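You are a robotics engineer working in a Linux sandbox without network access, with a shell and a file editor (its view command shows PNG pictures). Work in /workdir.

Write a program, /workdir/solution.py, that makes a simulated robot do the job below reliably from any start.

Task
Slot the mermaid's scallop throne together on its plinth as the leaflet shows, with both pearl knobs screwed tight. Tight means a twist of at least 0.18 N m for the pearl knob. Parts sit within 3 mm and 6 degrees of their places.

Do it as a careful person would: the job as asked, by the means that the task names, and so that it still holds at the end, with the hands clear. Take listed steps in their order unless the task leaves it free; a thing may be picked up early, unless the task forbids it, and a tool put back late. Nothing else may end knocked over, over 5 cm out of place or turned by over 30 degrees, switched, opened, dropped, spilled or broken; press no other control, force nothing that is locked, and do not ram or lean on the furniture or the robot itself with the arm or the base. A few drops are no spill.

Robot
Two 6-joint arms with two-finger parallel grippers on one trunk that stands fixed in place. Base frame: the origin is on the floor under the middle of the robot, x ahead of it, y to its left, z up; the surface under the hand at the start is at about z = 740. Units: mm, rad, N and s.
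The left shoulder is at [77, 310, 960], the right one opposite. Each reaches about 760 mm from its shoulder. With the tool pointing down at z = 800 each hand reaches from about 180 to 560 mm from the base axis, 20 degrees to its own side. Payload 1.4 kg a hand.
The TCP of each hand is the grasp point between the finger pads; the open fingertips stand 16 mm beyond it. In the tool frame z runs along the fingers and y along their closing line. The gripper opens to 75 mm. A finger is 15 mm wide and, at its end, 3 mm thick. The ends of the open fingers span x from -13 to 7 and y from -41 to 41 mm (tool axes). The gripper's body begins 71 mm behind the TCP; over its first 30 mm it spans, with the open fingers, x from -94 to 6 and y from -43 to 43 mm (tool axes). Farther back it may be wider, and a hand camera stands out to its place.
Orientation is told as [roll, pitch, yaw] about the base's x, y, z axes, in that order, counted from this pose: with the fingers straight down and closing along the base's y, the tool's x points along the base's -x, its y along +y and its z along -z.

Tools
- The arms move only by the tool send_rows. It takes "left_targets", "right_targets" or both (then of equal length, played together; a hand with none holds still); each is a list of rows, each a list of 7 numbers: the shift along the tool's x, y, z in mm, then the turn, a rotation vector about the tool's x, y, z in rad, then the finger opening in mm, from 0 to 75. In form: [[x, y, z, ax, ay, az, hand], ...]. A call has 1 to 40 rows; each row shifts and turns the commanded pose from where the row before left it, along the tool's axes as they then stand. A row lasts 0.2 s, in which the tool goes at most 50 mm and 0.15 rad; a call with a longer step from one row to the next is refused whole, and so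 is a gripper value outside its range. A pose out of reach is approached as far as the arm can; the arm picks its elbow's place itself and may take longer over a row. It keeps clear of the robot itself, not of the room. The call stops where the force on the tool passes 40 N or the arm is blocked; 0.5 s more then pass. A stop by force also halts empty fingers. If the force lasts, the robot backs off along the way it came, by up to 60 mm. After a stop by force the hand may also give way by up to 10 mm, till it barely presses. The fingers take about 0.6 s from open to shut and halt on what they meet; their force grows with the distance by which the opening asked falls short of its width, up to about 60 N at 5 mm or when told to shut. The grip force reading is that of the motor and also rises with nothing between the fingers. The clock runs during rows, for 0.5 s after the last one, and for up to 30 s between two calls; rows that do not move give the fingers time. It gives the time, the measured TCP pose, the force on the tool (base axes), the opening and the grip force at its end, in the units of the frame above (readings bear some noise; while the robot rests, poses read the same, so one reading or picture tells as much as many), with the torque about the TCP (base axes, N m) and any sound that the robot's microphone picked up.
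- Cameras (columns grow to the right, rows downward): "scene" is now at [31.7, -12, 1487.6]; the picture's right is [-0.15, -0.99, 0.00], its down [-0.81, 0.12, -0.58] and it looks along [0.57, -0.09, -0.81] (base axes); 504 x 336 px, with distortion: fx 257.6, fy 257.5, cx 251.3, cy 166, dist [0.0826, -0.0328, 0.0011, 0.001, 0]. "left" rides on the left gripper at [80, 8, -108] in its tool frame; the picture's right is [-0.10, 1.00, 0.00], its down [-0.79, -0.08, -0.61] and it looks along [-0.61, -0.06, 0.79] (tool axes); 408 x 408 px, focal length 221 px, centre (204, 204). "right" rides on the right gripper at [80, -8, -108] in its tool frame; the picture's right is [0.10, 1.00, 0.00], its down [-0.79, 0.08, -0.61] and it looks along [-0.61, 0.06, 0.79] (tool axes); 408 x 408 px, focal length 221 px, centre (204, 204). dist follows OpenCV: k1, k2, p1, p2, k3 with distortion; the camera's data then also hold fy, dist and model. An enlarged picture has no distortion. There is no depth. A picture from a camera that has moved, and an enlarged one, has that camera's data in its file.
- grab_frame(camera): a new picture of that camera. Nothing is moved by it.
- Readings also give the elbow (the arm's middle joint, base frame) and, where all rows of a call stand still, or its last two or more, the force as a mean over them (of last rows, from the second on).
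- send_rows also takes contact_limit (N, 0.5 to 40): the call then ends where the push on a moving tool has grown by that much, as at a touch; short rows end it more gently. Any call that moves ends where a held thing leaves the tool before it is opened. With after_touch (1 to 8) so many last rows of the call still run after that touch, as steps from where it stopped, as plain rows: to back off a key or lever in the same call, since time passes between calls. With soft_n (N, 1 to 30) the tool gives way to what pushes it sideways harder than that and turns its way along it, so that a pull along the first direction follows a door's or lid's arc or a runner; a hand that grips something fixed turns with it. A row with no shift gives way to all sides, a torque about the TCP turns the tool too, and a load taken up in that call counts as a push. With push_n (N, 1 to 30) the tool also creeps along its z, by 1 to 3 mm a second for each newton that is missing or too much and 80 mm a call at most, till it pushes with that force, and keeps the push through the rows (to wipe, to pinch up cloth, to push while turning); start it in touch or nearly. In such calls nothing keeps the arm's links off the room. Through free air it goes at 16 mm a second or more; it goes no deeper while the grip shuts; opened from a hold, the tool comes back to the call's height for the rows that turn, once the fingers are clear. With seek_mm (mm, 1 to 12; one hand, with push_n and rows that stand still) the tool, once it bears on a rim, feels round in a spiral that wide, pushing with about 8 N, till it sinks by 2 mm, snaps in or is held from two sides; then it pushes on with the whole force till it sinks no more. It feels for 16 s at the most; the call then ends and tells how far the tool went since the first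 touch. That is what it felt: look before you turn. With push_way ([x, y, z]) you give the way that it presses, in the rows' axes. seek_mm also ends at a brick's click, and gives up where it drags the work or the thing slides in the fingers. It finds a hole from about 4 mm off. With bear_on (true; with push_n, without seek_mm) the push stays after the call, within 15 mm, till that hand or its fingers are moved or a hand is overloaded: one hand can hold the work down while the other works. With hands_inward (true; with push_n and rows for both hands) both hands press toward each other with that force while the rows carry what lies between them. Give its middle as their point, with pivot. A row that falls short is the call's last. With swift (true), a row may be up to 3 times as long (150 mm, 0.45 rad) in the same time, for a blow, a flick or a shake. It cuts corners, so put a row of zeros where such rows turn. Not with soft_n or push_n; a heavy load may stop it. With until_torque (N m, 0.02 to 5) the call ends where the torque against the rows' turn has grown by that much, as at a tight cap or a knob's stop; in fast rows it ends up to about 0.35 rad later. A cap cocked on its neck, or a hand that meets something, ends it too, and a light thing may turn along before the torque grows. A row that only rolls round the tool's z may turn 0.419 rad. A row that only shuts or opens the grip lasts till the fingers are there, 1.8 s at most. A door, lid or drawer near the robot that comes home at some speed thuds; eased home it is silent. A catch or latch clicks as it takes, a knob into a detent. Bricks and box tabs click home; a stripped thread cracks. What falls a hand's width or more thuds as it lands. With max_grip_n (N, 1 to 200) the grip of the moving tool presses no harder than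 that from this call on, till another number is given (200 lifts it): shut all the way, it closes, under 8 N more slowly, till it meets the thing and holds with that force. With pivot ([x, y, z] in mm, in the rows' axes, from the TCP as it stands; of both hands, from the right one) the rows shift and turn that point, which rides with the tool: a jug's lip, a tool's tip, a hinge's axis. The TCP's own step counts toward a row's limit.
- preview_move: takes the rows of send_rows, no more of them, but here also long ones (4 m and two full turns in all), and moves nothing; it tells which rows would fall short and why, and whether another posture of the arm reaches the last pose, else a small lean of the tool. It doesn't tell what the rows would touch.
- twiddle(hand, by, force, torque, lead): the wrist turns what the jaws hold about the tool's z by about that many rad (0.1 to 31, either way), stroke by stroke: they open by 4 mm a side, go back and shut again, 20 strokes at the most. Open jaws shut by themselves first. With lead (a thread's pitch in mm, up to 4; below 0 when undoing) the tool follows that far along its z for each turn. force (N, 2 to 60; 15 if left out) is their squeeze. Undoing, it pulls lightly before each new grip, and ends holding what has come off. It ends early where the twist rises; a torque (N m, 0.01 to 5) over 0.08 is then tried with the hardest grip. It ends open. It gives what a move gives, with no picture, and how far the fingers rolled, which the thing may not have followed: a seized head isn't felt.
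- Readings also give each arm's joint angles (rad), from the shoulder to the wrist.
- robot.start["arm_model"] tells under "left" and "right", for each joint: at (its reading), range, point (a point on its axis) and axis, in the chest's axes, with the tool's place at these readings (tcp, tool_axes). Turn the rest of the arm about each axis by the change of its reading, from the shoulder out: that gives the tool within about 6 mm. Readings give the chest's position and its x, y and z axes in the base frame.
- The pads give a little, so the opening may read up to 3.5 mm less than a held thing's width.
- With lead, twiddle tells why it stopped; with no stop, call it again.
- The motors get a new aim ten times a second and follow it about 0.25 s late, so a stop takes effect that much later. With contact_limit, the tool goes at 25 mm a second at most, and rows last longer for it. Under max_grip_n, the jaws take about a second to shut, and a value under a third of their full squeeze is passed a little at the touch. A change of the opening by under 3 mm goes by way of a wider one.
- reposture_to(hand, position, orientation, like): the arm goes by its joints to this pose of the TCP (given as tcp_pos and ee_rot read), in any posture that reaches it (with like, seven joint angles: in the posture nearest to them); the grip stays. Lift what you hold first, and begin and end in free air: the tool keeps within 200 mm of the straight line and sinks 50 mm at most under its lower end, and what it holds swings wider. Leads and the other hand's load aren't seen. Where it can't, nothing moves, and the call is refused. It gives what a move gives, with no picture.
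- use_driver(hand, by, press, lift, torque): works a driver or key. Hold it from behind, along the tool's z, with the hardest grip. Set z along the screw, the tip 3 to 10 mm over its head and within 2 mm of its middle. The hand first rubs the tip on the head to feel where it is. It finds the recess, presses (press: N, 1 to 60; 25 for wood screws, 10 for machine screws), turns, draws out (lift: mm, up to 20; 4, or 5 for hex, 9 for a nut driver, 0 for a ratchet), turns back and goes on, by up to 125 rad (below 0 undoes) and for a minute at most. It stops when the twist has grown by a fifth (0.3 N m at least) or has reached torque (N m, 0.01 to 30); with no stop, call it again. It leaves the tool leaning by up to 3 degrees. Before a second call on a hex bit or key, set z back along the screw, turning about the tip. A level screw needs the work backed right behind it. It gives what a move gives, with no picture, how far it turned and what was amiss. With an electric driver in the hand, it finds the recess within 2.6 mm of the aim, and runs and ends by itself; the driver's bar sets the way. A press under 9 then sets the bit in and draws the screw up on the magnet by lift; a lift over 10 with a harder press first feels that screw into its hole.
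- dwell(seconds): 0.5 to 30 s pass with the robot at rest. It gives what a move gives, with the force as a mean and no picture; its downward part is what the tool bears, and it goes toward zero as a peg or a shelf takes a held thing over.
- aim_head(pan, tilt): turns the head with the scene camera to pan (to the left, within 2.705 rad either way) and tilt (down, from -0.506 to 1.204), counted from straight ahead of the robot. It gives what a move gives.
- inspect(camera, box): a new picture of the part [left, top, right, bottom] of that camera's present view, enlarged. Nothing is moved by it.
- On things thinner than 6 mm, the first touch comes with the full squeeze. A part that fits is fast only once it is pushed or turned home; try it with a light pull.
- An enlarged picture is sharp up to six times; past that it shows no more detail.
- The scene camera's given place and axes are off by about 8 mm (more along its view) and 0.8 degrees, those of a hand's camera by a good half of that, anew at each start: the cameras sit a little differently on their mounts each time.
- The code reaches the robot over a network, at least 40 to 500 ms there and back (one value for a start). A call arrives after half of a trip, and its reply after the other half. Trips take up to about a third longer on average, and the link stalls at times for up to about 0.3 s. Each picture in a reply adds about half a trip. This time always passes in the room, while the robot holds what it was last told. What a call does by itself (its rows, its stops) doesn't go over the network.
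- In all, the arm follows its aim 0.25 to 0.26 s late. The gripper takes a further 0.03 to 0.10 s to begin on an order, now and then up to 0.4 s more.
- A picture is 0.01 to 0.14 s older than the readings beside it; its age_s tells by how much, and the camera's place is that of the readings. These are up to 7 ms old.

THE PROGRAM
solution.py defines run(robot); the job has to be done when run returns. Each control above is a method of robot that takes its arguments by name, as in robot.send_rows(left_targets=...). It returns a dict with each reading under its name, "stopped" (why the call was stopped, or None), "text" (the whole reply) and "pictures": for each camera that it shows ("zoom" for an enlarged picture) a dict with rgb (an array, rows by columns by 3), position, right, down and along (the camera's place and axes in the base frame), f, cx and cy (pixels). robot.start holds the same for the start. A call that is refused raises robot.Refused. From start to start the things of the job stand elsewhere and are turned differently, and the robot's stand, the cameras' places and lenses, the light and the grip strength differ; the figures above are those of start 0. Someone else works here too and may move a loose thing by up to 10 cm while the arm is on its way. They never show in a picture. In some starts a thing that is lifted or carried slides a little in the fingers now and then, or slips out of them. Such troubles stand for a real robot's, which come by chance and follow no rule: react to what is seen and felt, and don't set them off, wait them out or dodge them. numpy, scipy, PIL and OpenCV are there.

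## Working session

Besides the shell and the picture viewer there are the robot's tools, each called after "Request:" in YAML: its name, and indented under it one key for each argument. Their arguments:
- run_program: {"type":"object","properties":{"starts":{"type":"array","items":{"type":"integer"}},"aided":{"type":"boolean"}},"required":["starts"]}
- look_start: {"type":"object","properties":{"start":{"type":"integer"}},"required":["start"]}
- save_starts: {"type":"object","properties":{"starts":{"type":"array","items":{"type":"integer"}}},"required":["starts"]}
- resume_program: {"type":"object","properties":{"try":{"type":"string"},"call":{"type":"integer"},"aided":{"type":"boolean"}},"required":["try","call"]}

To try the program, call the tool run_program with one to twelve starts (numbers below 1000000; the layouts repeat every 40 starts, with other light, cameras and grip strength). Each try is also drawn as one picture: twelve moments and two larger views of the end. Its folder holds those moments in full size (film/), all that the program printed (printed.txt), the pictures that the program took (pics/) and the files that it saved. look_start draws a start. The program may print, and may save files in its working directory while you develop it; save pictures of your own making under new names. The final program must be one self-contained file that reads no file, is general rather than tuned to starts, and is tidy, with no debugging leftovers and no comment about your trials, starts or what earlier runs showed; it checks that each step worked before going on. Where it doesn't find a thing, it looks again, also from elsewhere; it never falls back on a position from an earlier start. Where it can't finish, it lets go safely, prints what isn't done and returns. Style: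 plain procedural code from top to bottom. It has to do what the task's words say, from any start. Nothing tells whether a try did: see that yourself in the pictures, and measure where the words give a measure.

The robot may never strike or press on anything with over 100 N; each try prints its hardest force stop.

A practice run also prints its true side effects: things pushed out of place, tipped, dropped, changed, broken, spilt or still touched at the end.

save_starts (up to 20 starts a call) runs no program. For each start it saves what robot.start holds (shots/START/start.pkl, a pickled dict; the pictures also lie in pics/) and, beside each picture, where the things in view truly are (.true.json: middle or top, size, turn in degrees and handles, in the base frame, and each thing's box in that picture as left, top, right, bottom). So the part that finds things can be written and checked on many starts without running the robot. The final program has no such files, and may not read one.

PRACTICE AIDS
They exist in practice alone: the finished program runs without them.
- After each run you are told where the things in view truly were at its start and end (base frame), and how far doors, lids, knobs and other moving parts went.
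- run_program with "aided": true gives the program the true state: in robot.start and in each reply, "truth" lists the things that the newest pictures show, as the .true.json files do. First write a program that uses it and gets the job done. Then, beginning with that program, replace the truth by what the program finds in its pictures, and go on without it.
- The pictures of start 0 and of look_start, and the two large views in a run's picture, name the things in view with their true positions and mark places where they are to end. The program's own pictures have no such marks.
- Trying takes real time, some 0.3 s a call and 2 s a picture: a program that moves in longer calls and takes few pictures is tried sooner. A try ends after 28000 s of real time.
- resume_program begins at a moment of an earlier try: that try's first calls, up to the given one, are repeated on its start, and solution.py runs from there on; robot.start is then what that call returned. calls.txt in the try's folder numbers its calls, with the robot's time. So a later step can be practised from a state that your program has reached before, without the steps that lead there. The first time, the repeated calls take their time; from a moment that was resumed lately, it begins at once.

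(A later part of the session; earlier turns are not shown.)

View /workdir/v/a.png

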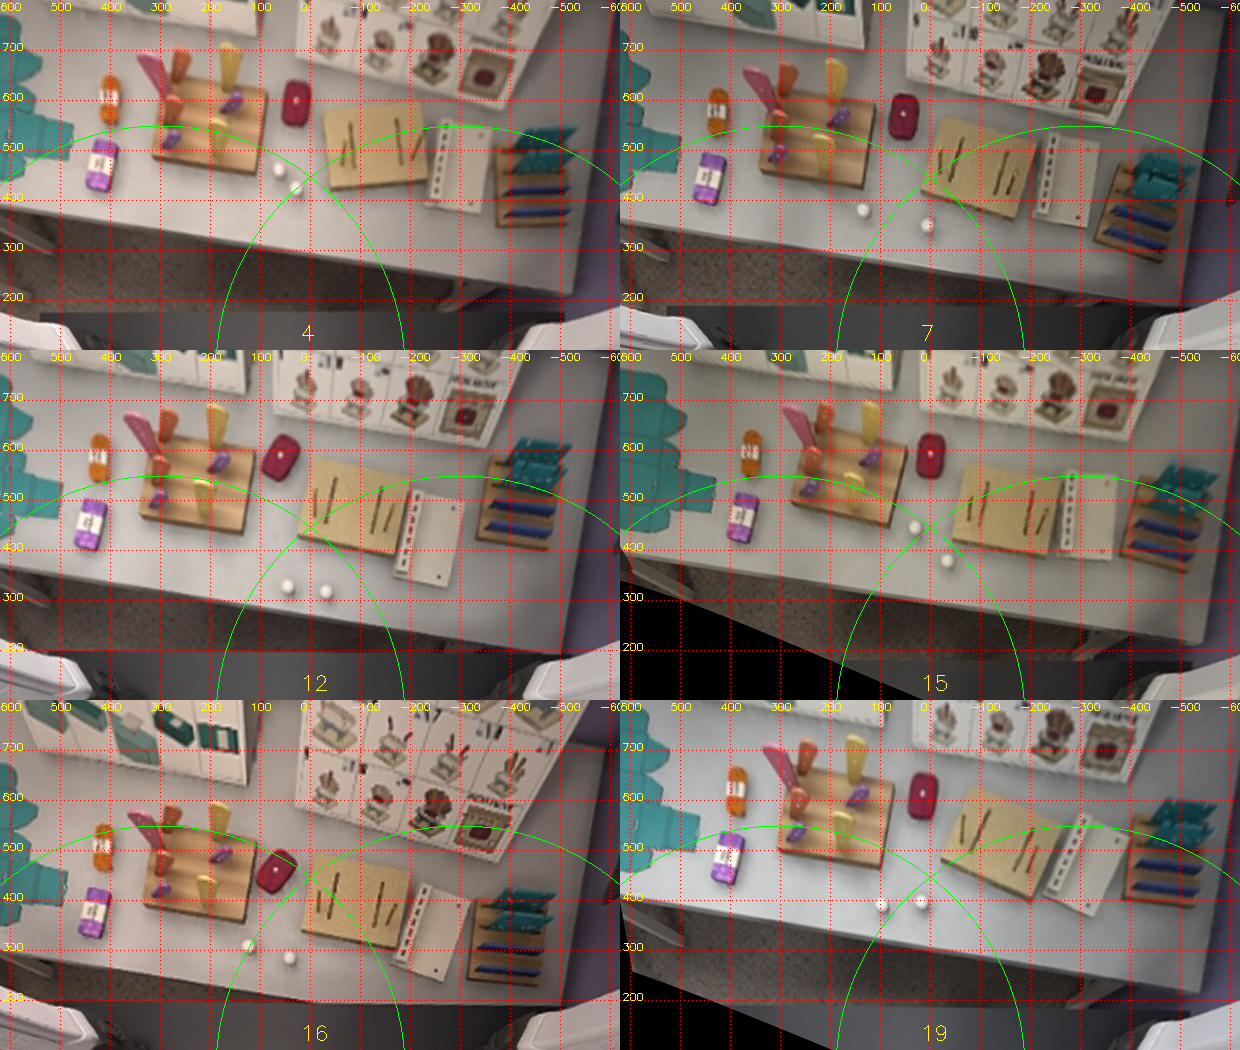

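```bash
cd /workdir; ls; cat kin.py; cat exp.py
```

```text
__pycache__
exp.py
kin.py
lay.py
m1.py
m2.py
m3.py
m4.py
m5.py
m6.py
meas.py
mont.py
pics
runs
shots
solution.py
start0
v
import numpy as np
from scipy.spatial.transform import Rotation as Ro
def rx(a): c,s=np.cos(a),np.sin(a); return np.array([[1,0,0],[0,c,-s],[0,s,c]])
def ry(a): c,s=np.cos(a),np.sin(a); return np.array([[c,0,s],[0,1,0],[-s,0,c]])
def rz(a): c,s=np.cos(a),np.sin(a); return np.array([[c,-s,0],[s,c,0],[0,0,1]])
DOWN=np.diag([-1.,1,-1])
def T(R=np.eye(3),p=(0,0,0)):
    M=np.eye(4);M[:3,:3]=R;M[:3,3]=p;return M
def inv(M):
    return T(M[:3,:3].T,-M[:3,:3].T@M[:3,3])
SG={'right':1,'left':-1}
LO=np.array([-2.583,-1.536,0.035,-1.536,0.035,-2.059]);HI=np.array([3.019,2.059,3.054,1.536,3.107,2.059])
TOOL=T(np.array([[0,0,1],[0,1,0],[-1,0,0.]]),(166.3,0,-44))
def frames(h,q):
    s=SG[h]
    F=[T(rz(s*q[0]),(60,-300*s,960))]
    F.append(F[-1]@T(ry(q[1]),(20,0,0)))
    F.append(F[-1]@T(ry(q[2]-np.pi/2),(0,0,264)))
    F.append(F[-1]@T(ry(q[3]),(245,0,60)))
    F.append(F[-1]@T(rz(-s*(q[4]-np.pi/2)),(74,0,0)))
    F.append(F[-1]@T(rx(s*q[5])))
    F.append(F[-1]@TOOL)
    return F
def fk(h,q): return frames(h,q)[-1]
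def ik(h,M):
    s=SG[h]
    W=M@inv(TOOL)
    d=W[:3,3]-(60,-300*s,960)
    a=np.arctan2(d[1],d[0])
    R=rz(-a)@W[:3,:3]
    ph=np.arctan2(-R[2,0],R[0,0]); b=np.arcsin(np.clip(R[1,0],-1,1))
    X=(ry(ph)@rz(b)).T@R
    c=np.arctan2(X[2,1],X[1,1])
    r=np.hypot(d[0],d[1])-20-74*np.cos(ph); z=d[2]+74*np.sin(ph)
    L=np.hypot(r,z);L2=np.hypot(245,60)
    ce=np.clip((L*L-264**2-L2**2)/(2*264*L2),-1,1)
    e=np.arccos(ce)
    q2=np.arctan2(r,z)-np.arctan2(L2*np.sin(e),264+L2*np.cos(e))
    q3=e+np.arctan2(60,245)
    q4=ph-q2-q3+np.pi/2
    return np.array([s*a,q2,q3,q4,np.pi/2-s*b,s*c]),264+L2-L
def margin(h,M):
    q,sl=ik(h,M)
    return sl,min((q-LO).min(),(HI-q).min())
def pose(r,h):
    return T(Ro.from_euler('xyz',r[h+'_ee_rot']).as_matrix()@DOWN,r[h+'_tcp_pos'])
def joints(r,h):
    return np.delete(np.array(r[h+'_joint angles']),2)
AX=lambda h:[(2,SG[h]),(1,1),(1,1),(1,1),(2,-SG[h]),(0,SG[h])]
def jac(h,q,p=None):
    F=frames(h,q);p=F[-1][:3,3] if p is None else p
    return np.array([np.r_[np.cross(f[:3,k]*s,p-f[:3,3]),f[:3,k]*s] for f,(k,s) in zip(F,AX(h))]).T
from kin import *
import pickle
np.set_printoptions(precision=2,suppress=True,linewidth=200)
S={}
LOG=[]
def init(robot):
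    S['robot']=robot;S['r']=robot.start
    for h in ('left','right'):
        S[h]=pose(robot.start,h);S[h+'g']=robot.start[h+'_gripper_width'] if robot.start[h+'_gripper_width']<74 else 75
def rows_to(A,B,g,step=30,turn=0.12,n=None):
    w=Ro.from_matrix(A[:3,:3].T@B[:3,:3]).as_rotvec()
    n=n or int(max(1,np.ceil(np.linalg.norm(B[:3,3]-A[:3,3])/step),np.ceil(np.linalg.norm(w)/turn)))
    rows=[];P=A
    for i in range(1,n+1):
        Q=T(A[:3,:3]@Ro.from_rotvec(w*i/n).as_matrix(),A[:3,3]+(B[:3,3]-A[:3,3])*i/n)
        D=inv(P)@Q;P=Q
        rows.append([*map(float,D[:3,3]),*map(float,Ro.from_matrix(D[:3,:3]).as_rotvec()),float(g)])
    return rows
def err(h,M=None):
    M=S[h] if M is None else M
    P=pose(S['r'],h)
    return np.r_[P[:3,3]-M[:3,3],np.degrees(Ro.from_matrix(P[:3,:3]@M[:3,:3].T).as_rotvec())]
def extra(r):
    return [l for l in r['text'].split('\n') if not l.startswith(('left_','right_','chest','head','time_s')) and 'joints allow' not in l]
def move(h,M,g=None,step=30,turn=0.12,n=None,quiet=False,**k):
    if g is not None: S[h+'g']=g
    rows=rows_to(S[h],M,S[h+'g'],step,turn,n)
    for i in range(0,len(rows),40):
        r=S['robot'].send_rows(**{h+'_targets':rows[i:i+40]},**k)
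    S['r']=r;S[h]=M.copy()
    LOG.append(('move',h,M,{a:b for a,b in r.items() if a!='pictures'}))
    if not quiet: print(r['time_s'],h,M[:3,3],'err',err(h),'F',r[h+'_wrist_force'],r[h+'_gripper_width'],r['stopped'],extra(r))
    return r
def down(p,yaw=0,pitch=0,roll=0):
    return T(rz(np.radians(yaw))@ry(np.radians(pitch))@rx(np.radians(roll))@DOWN,p)
def snap(cam,box=None,tag=''):
    r=S['robot'].grab_frame(camera=cam) if box is None else S['robot'].inspect(camera=cam,box=[int(b) for b in box])
    LOG.append(('pic',cam,tag,r,{h:joints(S['r'],h) for h in SG},{h:pose(S['r'],h) for h in SG}))
    return r
def box_at(cam,p,half):
    h=cam
    C=pose(S['r'],h)@CAM[h]
    v=inv(C)@np.r_[p,1]
    u=np.clip(204+221.2*v[:2]/v[2],half,408-half)
    return [u[0]-half,u[1]-half,u[0]+half,u[1]+half]
def _cam(s):
    R=np.array([[0.098*s,-0.787,-0.609],[0.995,0.0775*s,0.0595*s],[0,-0.612,0.791]])
    return T(Ro.from_matrix(R).as_matrix(),(79.7,-7.7*s,-107.9))
CAM={h:_cam(SG[h]) for h in SG}
def save(): pickle.dump(LOG,open('log.pkl','wb'))
def truth(r=None):
    D={}
    for t in (r or S['r'])['truth']: D.setdefault(t['name'],[]).append(t)
    return D
KP=np.array([80,80,80,10,10,10.])
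def loaded(h,M,F,tau=(0,0,0),p=None):
    q=ik(h,M)[0]
    return fk(h,q+jac(h,q,p).T@np.r_[np.array(F)/1000,tau]/KP)
def axes(z,y,p):
    z=np.array(z,float);z/=np.linalg.norm(z);y=np.array(y,float);y-=z*(y@z);y/=np.linalg.norm(y)
    return T(np.c_[np.cross(y,z),y,z],p)
def scene_at(p,half,tag=''):
    c=snap('scene')['pictures']['scene'] if 'sc' not in S else S['sc']
    S['sc']=c
    d=np.array(p)-c['position'];u=np.array([d@c['right'],d@c['down']])/(d@c['along'])*c['f']+(c['cx'],c['cy'])
    return snap('scene',[u[0]-1.5*half,u[1]-half,u[0]+1.5*half,u[1]+half],tag)
```

```bash
cd /workdir; cat meas.py; cat lay.py; cat m1.py m2.py m3.py m5.py m6.py
```

```text
"""offline parametric edge bundle fit for measuring parts"""
from kin import *
import cv2,pickle
from scipy.optimize import least_squares
from scipy.ndimage import map_coordinates
from scipy.spatial import ConvexHull
from PIL import Image
np.set_printoptions(precision=2,suppress=True,linewidth=200)
def X6(v): return T(Ro.from_rotvec(v[3:]).as_matrix(),v[:3])
def V6(M): return np.r_[M[:3,3],Ro.from_matrix(M[:3,:3]).as_rotvec()]
def pics(run):
    out=[]
    for e in pickle.load(open(f'/workdir/runs/{run}/log.pkl','rb')):
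        if e[0]=='pic':
            p=dict(list(e[3]['pictures'].values())[0]);p['cam']=e[1];p['tag']=e[2];p['q']=e[4];p['M']=e[5];p['truth']=e[3].get('truth')
            R=Ro.from_matrix(np.c_[p['right'],p['down'],p['along']]).as_matrix()
            p['C']=T(R,p['position']);out.append(p)
    return out
def proj(p,Cinv,P):
    v=P@Cinv[:3,:3].T+Cinv[:3,3]
    return v[:,:2]/v[:,2:]*p['f']+(p['cx']-.5,p['cy']-.5)
def back(p,C,uv,z):
    d=C[:3,:3]@np.r_[(np.array(uv)+.5-(p['cx'],p['cy']))/p['f'],1]
    return C[:3,3]+d*(z-C[2,3])/d[2]
def seg(a,b,n1,n2,n=10,pol=0):
    a,b=np.array(a,float),np.array(b,float);t=(np.arange(n)+1)/(n+1)
    return np.c_[a+t[:,None]*(b-a),np.tile(np.r_[(b-a)/np.linalg.norm(b-a),n1,n2,pol],(n,1))]
def rect(x0,x1,y0,y1,z,n=(10,10),hole=False,up=1):
    Z=(0,0,up);c=[(x0,y0,z),(x1,y0,z),(x1,y1,z),(x0,y1,z)];N=[(0,-1,0),(1,0,0),(0,1,0),(-1,0,0)]
    return np.vstack([seg(c[i],c[(i+1)%4],Z if up>0 else N[i],Z if hole else N[i],n[i%2],1 if hole else 0) for i in range(4)])
def circle(c,r,n=16,pol=1):
    a=np.arange(n)*2*np.pi/n;z=np.zeros(n)
    return np.c_[c[0]+r*np.cos(a),c[1]+r*np.sin(a),z+c[2],-np.sin(a),np.cos(a),z,z,z,z+1,z,z,z+1,z+pol]
def box(x0,x1,y0,y1,z0,z1): return [(x,y,z) for x in(x0,x1) for y in(y0,y1) for z in(z0,z1)]
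def hidden(P,eye,solids,shrink=0.4):
    out=np.zeros(len(P),bool)
    for s in solids:
        E=ConvexHull(np.array(s,float)).equations
        a=P@E[:,:3].T+E[:,3]+shrink;b=(eye-P)@E[:,:3].T
        with np.errstate(all='ignore'): t=-a/b
        t0=np.where(b<0,t,0).max(1).clip(0);t1=np.where(b>0,t,1).min(1).clip(None,1)
        out|=t0<t1
    return out
def search(p,u,n,R,pol=None,thr=4):
    if 'img' not in p: p['img']=cv2.GaussianBlur(p['rgb'].astype(np.float32),(0,0),0.7)
    t=np.arange(-R-1,R+1.01,.5);tg=n[:,::-1]*(1,-1)
    pr=0
    for k in(-2,-1,0,1,2):
        xy=(u[:,None]+t[None,:,None]*n[:,None]+k*tg[:,None]).astype(np.float32)
        pr=pr+cv2.remap(p['img'],xy[...,0],xy[...,1],cv2.INTER_LINEAR,borderMode=cv2.BORDER_REPLICATE)/5
    d=pr[:,2:]-pr[:,:-2];g=np.linalg.norm(d,axis=2);t=t[1:-1]
    if pol is not None: g=np.where(d.sum(2)*pol[:,None]>0,0,g)
    pk=(g[:,1:-1]>=g[:,2:])&(g[:,1:-1]>=g[:,:-2])
    s=np.where(pk,np.sqrt(g[:,1:-1])*np.exp(-(t[1:-1]/R)**2),0);k=s.argmax(1)+1;i=np.arange(len(u))
    a,b,c=g[i,k-1],g[i,k],g[i,k+1]
    return t[k]+.25*(a-c)/np.minimum(a-2*b+c,-1e-6),(b>thr)&(s.max(1)>0)
def bundle(views,groups,model,par,free,Rs=(8,5,3,2,2),out=None,prior=(.02,)*6):
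    """views: pics; groups: group id per view; each view has 'X' = object in camera frame. model(par,eye)->(edges,solids)"""
    G=sorted(set(groups));X={g:views[groups.index(g)]['X'].copy() for g in G}
    for R in Rs:
        obs=[]
        for p,g in zip(views,groups):
            eye=inv(X[g])[:3,3];E,so=model(par,eye)
            u=proj(p,X[g],E[:,:3]);d=proj(p,X[g],E[:,:3]+.01*E[:,3:6])-u;d/=np.linalg.norm(d,axis=1)[:,None];n=d[:,::-1]*(1,-1)
            v=eye-E[:,:3];H,W=p['rgb'].shape[:2]
            ok=(((v*E[:,6:9]).sum(1)>0)|((v*E[:,9:12]).sum(1)>0))&(u>4).all(1)&(u<(W-5,H-5)).all(1)&~hidden(E[:,:3],eye,so)&((E[:,:3]@X[g][2,:3]+X[g][2,3])>10)
            if 'mask' in p: ok&=~p['mask'][u[:,1].astype(int).clip(0,H-1),u[:,0].astype(int).clip(0,W-1)]
            i=np.nonzero(ok)[0]
            if len(i)==0: obs.append((i,u[i],n[i],eye));continue
            t,good=search(p,u[i],n[i],R*max(1,p['f']/500)**.5,E[i,12]*p.get('psign',1))
            i=i[good];obs.append((i,u[i]+t[good,None]*n[i],n[i],eye))
        lin={};x0=np.array([par[k] for k in free],float)
        for g,o in zip(groups,obs):
            if g not in lin:
                E0=model(par,o[3])[0][:,:3];dE=np.zeros((len(E0),3,len(free)))
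                for j,k in enumerate(free): dE[...,j]=(model({**par,k:par[k]+.01},o[3])[0][:,:3]-E0)/.01
                lin[g]=E0,dE
        def res(x):
            q=dict(par);q.update(zip(free,x[:len(free)]));r=[]
            for p,g,(i,m,n,eye) in zip(views,groups,obs):
                k=len(free)+6*G.index(g);E0,dE=lin[g]
                r.append(((proj(p,X[g]@X6(x[k:k+6]*(1,1,1,.01,.01,.01)),E0[i]+dE[i]@(x[:len(free)]-x0))-m)*n).sum(1))
            return np.concatenate(r+[x[len(free):]*np.tile(prior,len(G)),(x[:len(free)]-[par[k] for k in free])*.02])
        s=least_squares(res,np.r_[[par[k] for k in free],np.zeros(6*len(G))],loss='cauchy',f_scale=max(.4,R/5),max_nfev=12)
        par=dict(par);par.update(zip(free,s.x[:len(free)]))
        for j,g in enumerate(G): X[g]=X[g]@X6(s.x[len(free)+6*j:][:6]*(1,1,1,.01,.01,.01))
    for p,g in zip(views,groups): p['X']=X[g]
    print('n',len(s.fun),'med',np.median(abs(s.fun)).round(2),{k:round(float(par[k]),2) for k in free})
    if out:
        ims=[]
        for p,g,o in zip(views,groups,obs):
            im=cv2.resize(p['rgb'],None,fx=1.5,fy=1.5);E=model(par,o[3])[0]
            for u in proj(p,X[g],E[o[0],:3]): cv2.circle(im,tuple(int(a) for a in (u+.5)*1.5),1,(255,0,0),-1)
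            ims.append(im)
        show(ims,out)
    return par
def show(ims,out,cols=None,width=1500):
    cols=cols or int(np.ceil(np.sqrt(len(ims)*1.4)));cols=min(cols,len(ims))
    h=max(i.shape[0] for i in ims);w=max(i.shape[1] for i in ims);M=np.zeros((h*((len(ims)-1)//cols+1),w*cols,3),np.uint8)
    for k,i in enumerate(ims): M[k//cols*h:,k%cols*w:][:i.shape[0],:i.shape[1]]=i
    if M.shape[1]>width: M=cv2.resize(M,None,fx=width/M.shape[1],fy=width/M.shape[1],interpolation=cv2.INTER_AREA)
    Image.fromarray(M).save(out)
def coarse(p,model,par,R=30,rolls=range(-6,7,2),scales=(0.96,1,1.04)):
    X=p['X'];eye=inv(X)[:3,3];E,so=model(par,eye);v=eye-E[:,:3]
    E=E[(((v*E[:,6:9]).sum(1)>0)|((v*E[:,9:12]).sum(1)>0))&~hidden(E[:,:3],eye,so)]
    im=cv2.GaussianBlur(p['rgb'].astype(np.float32),(0,0),1.2);gx=cv2.Sobel(im,-1,1,0)/8;gy=cv2.Sobel(im,-1,0,1)/8
    mag=np.sqrt((gx**2+gy**2).sum(2))
    maps=[np.pad(cv2.GaussianBlur((((gx*np.cos(a)+gy*np.sin(a))**2).sum(2)/(mag**2+1e-6))**4*mag/(mag+5),(0,0),1),2*R) for a in np.arange(12)*np.pi/12]
    best=(-1,);H,W=mag.shape
    for a in rolls:
      for sc in scales:
        Y=T(rz(np.radians(a)))@X;Y[:3,3]*=sc
        u=proj(p,Y,E[:,:3]);d=proj(p,Y,E[:,:3]+.01*E[:,3:6])-u;k=np.round((np.arctan2(d[:,1],d[:,0])+np.pi/2)*12/np.pi).astype(int)%12
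        acc=np.zeros((2*R+1,2*R+1))
        for (x,y),kk in zip(np.round(u).astype(int),k):
            if -R<=x<W+R-1 and -R<=y<H+R-1: acc+=maps[kk][y+R:y+3*R+1,x+R:x+3*R+1]
        j=np.unravel_index(acc.argmax(),acc.shape)
        if acc.max()>best[0]: best=(acc.max(),T(ry((j[1]-R)/p['f'])@rx(-(j[0]-R)/p['f']))@Y)
    return best[1]
def fingermask(p):
    g=cv2.GaussianBlur(p['rgb'].astype(np.float32),(0,0),1);m=((g.max(2)<95)&(g.max(2)-g.min(2)<14)).astype(np.uint8)
    m=cv2.morphologyEx(m,cv2.MORPH_OPEN,np.ones((5,5),np.uint8));n,l=cv2.connectedComponents(m)
    m=np.isin(l,[k for k in set(l[-3]) if k]).astype(np.uint8)
    return cv2.dilate(m,np.ones((9,9),np.uint8))>0
def groups(V):
    g=[];k=-1;last=None
    for p in V:
        if last is None or abs(p['C']-last).max()>.5: k+=1
        last=p['C'];g.append(k)
    return g
from kin import *
import json
def layout(s):
    D={}
    for c in ('scene','right','left'):
        for t in json.load(open(f'/workdir/shots/{s}/pics/000_{c}.true.json'))['things']:
            L=D.setdefault(t['name'].split()[0] if 'rib' in t['name'] else t['name'].split()[-1],[])
            if not any(u['centre']==t['centre'] for u in L): L.append(t)
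    P=lambda t,o=(0,0,0):T(rz(np.radians(t['yaw'])),(*t['centre'][:2],740))@T(p=o)
    return dict(plinth=P(D['plinth'][0]),ribs=P(D['pink'][0],(75,-21,0)),seat=P(D['seat'][0]),cushion=P(D['cushion'][0]),rack=P(min(D['panel'],key=lambda t:t['centre'][0]),(0,-21,0)),knobs=[P(t) for t in D['knob']])
HEAD=dict(p=(0,93.2),y=(23.9,84.6),o=(35.7,64.1),u=(32.9,39.9))
from meas import *
def plinth(a,eye):
    h=a['h'];E=[rect(-95,95,-75,75,h,(30,24)),rect(-95,95,-75,75,0,(14,10),up=-1)]
    so=[box(-95,95,-75,75,0,h)]
    for s in(-1,1):
        r=rect(s*a['sx']-a['sw']/2,s*a['sx']+a['sw']/2,a['sy']-a['sl']/2,a['sy']+a['sl']/2,h,(3,24),True);r[:,12]=1;E.append(r)
        c=np.array([s*a['px'],a['py'],0]);d=(eye-c)*(1,1,0);d/=np.linalg.norm(d);n=np.array([-d[1],d[0],0])
        for k in(-1,1): E.append(seg(c+k*n*a['pr']+(0,0,h+5),c+k*n*a['pr']+(0,0,84),d,d,12))
        E.append(circle((c[0],c[1],a['top']),a['tr'],10,0))
        so.append(box(c[0]-2,c[0]+2,c[1]-2,c[1]+2,h,95))
    return np.vstack(E),so
if __name__=='__main__':
    V=[p for p in pics('004_start0')[:4]+pics('005_start0') if p['tag'] in('','pl','pl2','pl3')]
    par=dict(h=18,sx=45,sw=6.8,sy=0,sl=90.8,px=68,py=-35,pr=3,top=97,tr=2.2)
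    W=T(rz(np.radians(-102)),(508,-123,740));G=groups(V)
    for p,g in zip(V,G):
        p['mask']=fingermask(p)
        if p['f']<230: p['X']=inv(p['C'])@W;X=coarse(p,plinth,par)
        p['X']=X
    bundle(V,G,plinth,par,[],Rs=(10,7,5))
    par=bundle(V,G,plinth,par,list(par),Rs=(4,3,2,2),out=None)
    for p in V:
        if p['f']<230:
            Ct=W@inv(p['X']);D=Ct@inv(p['C']);tc=(D@p['M']['right'])[:3,3]-p['M']['right'][:3,3]
            print(p['q']['right'],'cam',Ct[:3,3]-p['C'][:3,3],'tcp',tc,np.degrees(V6(D)[3:]))
from meas import *
def seat(a,eye):
    h=a['h'];H=a['H'];x=a['cl']/2;y0=a['cy']-a['cw']/2;y1=a['cy']+a['cw']/2
    E=[rect(-85,85,-55,55,h,(30,24)),rect(-85,85,-55,55,0,(14,10),up=-1),rect(-x,x,y0,y1,H,(30,5)),rect(-x,x,y0,y1,h,(14,3),up=-1)]
    so=[box(-85,85,-55,55,0,h),box(-x,x,y0,y1,h,H)]
    for k in range(-3,4):
        c=np.sign(k)*a['x%d'%abs(k)] if k else 0
        E.append(rect(c-a['ml']/2,c+a['ml']/2,a['my']-a['mw']/2,a['my']+a['mw']/2,H,(5,3),True))
    for s in(-1,1): E.append(circle((s*a['px'],a['py'],h),a['pr'],20,1))
    return np.vstack(E),so
if __name__=='__main__':
    V=pics('004_start0')[6:10]+[p for p in pics('005_start0') if p['tag'] in('seat','seat2')]
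    par=dict(h=5,H=23,cl=156,cy=40,cw=18,x1=21,x2=42,x3=63,ml=13,my=40,mw=6.8,px=68,py=-35,pr=4)
    W=T(rz(np.radians(-26)),(426,-270,740));G=groups(V)
    for p,g in zip(V,G):
        p['mask']=fingermask(p)
        if p['f']<230: p['X']=inv(p['C'])@W;X=coarse(p,seat,par)
        p['X']=X
    bundle(V,G,seat,par,[],Rs=(10,7,5))
    par=bundle(V,G,seat,par,list(par),Rs=(7,5,4,3,2,2),out='v/a.png')
    for p in V:
        if p['f']<230:
            Ct=W@inv(p['X']);D=Ct@inv(p['C']);tc=(D@p['M']['right'])[:3,3]-p['M']['right'][:3,3]
            print(p['q']['right'],'cam',Ct[:3,3]-p['C'][:3,3],'tcp',tc,np.degrees(V6(D)[3:]))
from meas import *
V=[p for p in pics('005_start0') if p['tag'] in('ribs','ribs2')]
for p in V:
    if p['f']<230:
        im=p['rgb']
p=pics('003_start0') if 0 else None
import json
def load(f):
    p=json.load(open(f+'.json'));p['rgb']=np.array(Image.open(f+'.png').convert('RGB'));p['C']=T(Ro.from_matrix(np.c_[p['right'],p['down'],p['along']]).as_matrix(),p['position']);return p
def rectify(p,X,a,b,res,plane,step=20):
    A,B=np.meshgrid(np.arange(*a,res),np.arange(b[1],b[0],-res))
    P=np.c_[A.ravel(),B.ravel(),0*A.ravel()+plane[1]] if plane[0]=='z' else np.c_[A.ravel(),0*A.ravel()+plane[1],B.ravel()]
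    u=proj(p,X,P).reshape(*A.shape,2).astype(np.float32)
    im=cv2.remap(p['rgb'],u[...,0],u[...,1],cv2.INTER_CUBIC)
    for k in range(int(np.ceil(a[0]/step))*step,a[1],step):
        x=int((k-a[0])/res);im[::4,x]=(255,0,0);cv2.putText(im,str(k),(x-12,12),0,.35,(255,255,0))
    for k in range(int(b[0]//step+1)*step,b[1],step):
        y=int((b[1]-k)/res);im[y,::4]=(255,0,0);cv2.putText(im,str(k),(2,y),0,.35,(255,255,0))
    return im
if __name__=='__main__':
    W=T(rz(np.radians(-99)),(550,190,740))
    W2=T(rz(np.radians(-110)),(421,-434,740))
    s=load('runs/003_start0/pics/011_zoom')
    show([rectify(V[1],inv(V[1]['C'])@W,(-130,130),(-130,130),.5,('z',20)),rectify(s,inv(s['C'])@W2,(-130,130),(-130,130),.5,('z',18))],'v/a.png',2)
from meas import *
def prism(poly,t=3,step=3):
    poly=np.array(poly,float);E=[]
    for a,b in zip(poly,np.roll(poly,-1,0)):
        d=b-a;n=np.array([d[1],0,-d[0]])/np.linalg.norm(d)
        for s in(-1,1): E.append(seg((a[0],s*t,a[1]),(b[0],s*t,b[1]),(0,s,0),n,step))
    return np.vstack(E)
def outline(a,N=8):
    th=np.radians(a['th']);u=np.array([np.cos(th),-np.sin(th)]);w=np.array([np.sin(th),np.cos(th)]);c=np.array([a['cx'],a['cz']])
    return [(a['x0'],0),(-6,0),(-6,-a['tl']),(6,-a['tl']),(6,0),(a['x1'],0)]+[c+a['w']*np.cos(k*np.pi/N)*u+a['e']*np.sin(k*np.pi/N)*w for k in range(N+1)]
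def rib(a,eye):
    P=np.array(outline(a));E=[]
    for k,(p,q) in enumerate(zip(P,np.roll(P,-1,0))):
        d=q-p;n=np.array([d[1],0,-d[0]])/np.linalg.norm(d)
        for s in(-1,1): E.append(seg((p[0],s*3,p[1]),(q[0],s*3,q[1]),(0,s,0),n,{0:1,4:1,1:5,2:5,3:5,5:24,len(P)-1:24}.get(k,2)))
    return np.vstack(E),[[(x,y,z) for x,z in P[[0,*range(5,len(P))]] for y in(-3,3)]]
if __name__=='__main__':
    V=[p for p in pics('008_start17') if p['tag']=='show']
    V5=[p for p in pics('005_start0') if p['tag'] in('ribs','ribs2')]
    init=[(dict(x0=-9.7,x1=9.7,cx=0,cz=92,w=21,e=15,th=0,tl=16.5),(9,-100.3),1.5),(dict(x0=-9.7,x1=9.7,cx=23,cz=83,w=19,e=14,th=16,tl=16.5),(34,-88.3),2.5),(dict(x0=-9.7,x1=9.7,cx=37,cz=63,w=16,e=12,th=32,tl=16.5),(41,-69.5),2.5),(dict(x0=-9.7,x1=9.7,cx=35,cz=41,w=11,e=9,th=44,tl=16.5),(37.5,-41.5),2.5)]
    ims=[]
    for p,(par,o,r) in zip(V,init):
        p['X']=inv(p['C'])@p['M']['left']@T(np.diag([1,-1,-1.]))@T(ry(-np.radians(r))@rz(np.pi),(o[0],0,o[1]))
        g=p['rgb'].astype(int);p['mask']=cv2.dilate(cv2.morphologyEx(((g.max(2)-g.min(2)<14)&(g.max(2)<135)).astype(np.uint8),cv2.MORPH_OPEN,np.ones((5,5),np.uint8)),np.ones((5,5),np.uint8))>0
        p['mask'][:,200:]=0
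        X0=p['X'].copy()
        import meas
        par=bundle([p],[0],rib,par,list(par),Rs=(5,4,3,2,2),out='v/t.png',prior=(.02,2,.02,5,.02,5))
        print(V6(inv(X0)@p['X']),np.ptp(outline(par),axis=0))
        ims.append(np.array(Image.open('v/t.png'))[130:430,200:640])
    show(ims,'v/a.png',2)
from meas import *
from m5 import rib,prism
from m3 import load
def xf(M,E,so):
    E=E.copy();E[:,:3]=E[:,:3]@M[:3,:3].T+M[:3,3]
    for k in(3,6,9): E[:,k:k+3]=E[:,k:k+3]@M[:3,:3].T
    return E,[np.array(s)@M[:3,:3].T+M[:3,3] for s in so]
SL={(0,0):'u',(0,1):'o',(0,2):'p',(0,3):'o',(1,0):'y',(1,2):'u',(1,3):'y'}
def rack(a,eye):
    h=a['h'];x=a['L']/2;y=a['W']/2
    E=[rect(-x,x,-y,y,h,(30,24)),rect(-x,x,-y,y,0,(14,10),up=-1)];so=[box(-x,x,-y,y,0,h)]
    for c in(0,1):
        for r in range(4):
            px=a['c%d'%c];py=(r-1.5)*42+a['y0']
            if (c,r) in SL:
                k=SL[c,r];e,s=xf(T(ry(np.radians(a[k+'lean'])),(px,py,h+.5)),*rib({n:a[k+n] for n in('x0','x1','cx','cz','w','e','th','tl')},None));E.append(e);so+=s
            else: E.append(rect(px-a['ml']/2,px+a['ml']/2,py-a['mw']/2,py+a['mw']/2,h,(5,3),True))
    return np.vstack(E),so
par=dict(h=22,L=200,W=160,c0=-70,c1=30,y0=0,ml=12.8,mw=6.8)
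for k,v in dict(p=(-9.5,9.5,0,93.7,20.7,13.5,0,16.5,0),y=(-9.3,9.7,24.3,85,19,13.2,16,16.5,2),o=(-9,9.1,36.5,65,15,12.5,29,16.5,2),u=(-10,9.5,33.6,42,10.5,10,39,16.5,2)).items():
    par.update({k+n:x for n,x in zip(('x0','x1','cx','cz','w','e','th','tl','lean'),v)})
if __name__=='__main__':
    V=[p for p in pics('005_start0') if p['tag'] in('ribs','ribs2')]+[load('runs/003_start0/pics/012_zoom')]+pics('008_start17')[:2]
    W=T(rz(np.radians(-99)),(551,184,740));G=groups(V)
    for p,g in zip(V,G):
        if p['rgb'].shape[0]==408:p['mask']=fingermask(p)
        if g==3: W=T(rz(np.radians(-99)),(551-141,184+71,740))
        if p['f']<230 or g==2: p['X']=inv(p['C'])@W;X=coarse(p,rack,par,R=40)
        p['X']=X
    bundle(V,G,rack,par,[],Rs=(10,7))
    par=bundle(V,G,rack,par,['h','L','W','c0','c1','y0'],Rs=(10,7,5,4))
    par=bundle(V,G,rack,par,['h','L','W','c0','c1','y0','ml','mw']+[k+n for k in 'pyou' for n in('cx','cz','w','e','th','x0','x1')],Rs=(4,3,2,2),out='v/a.png')
```

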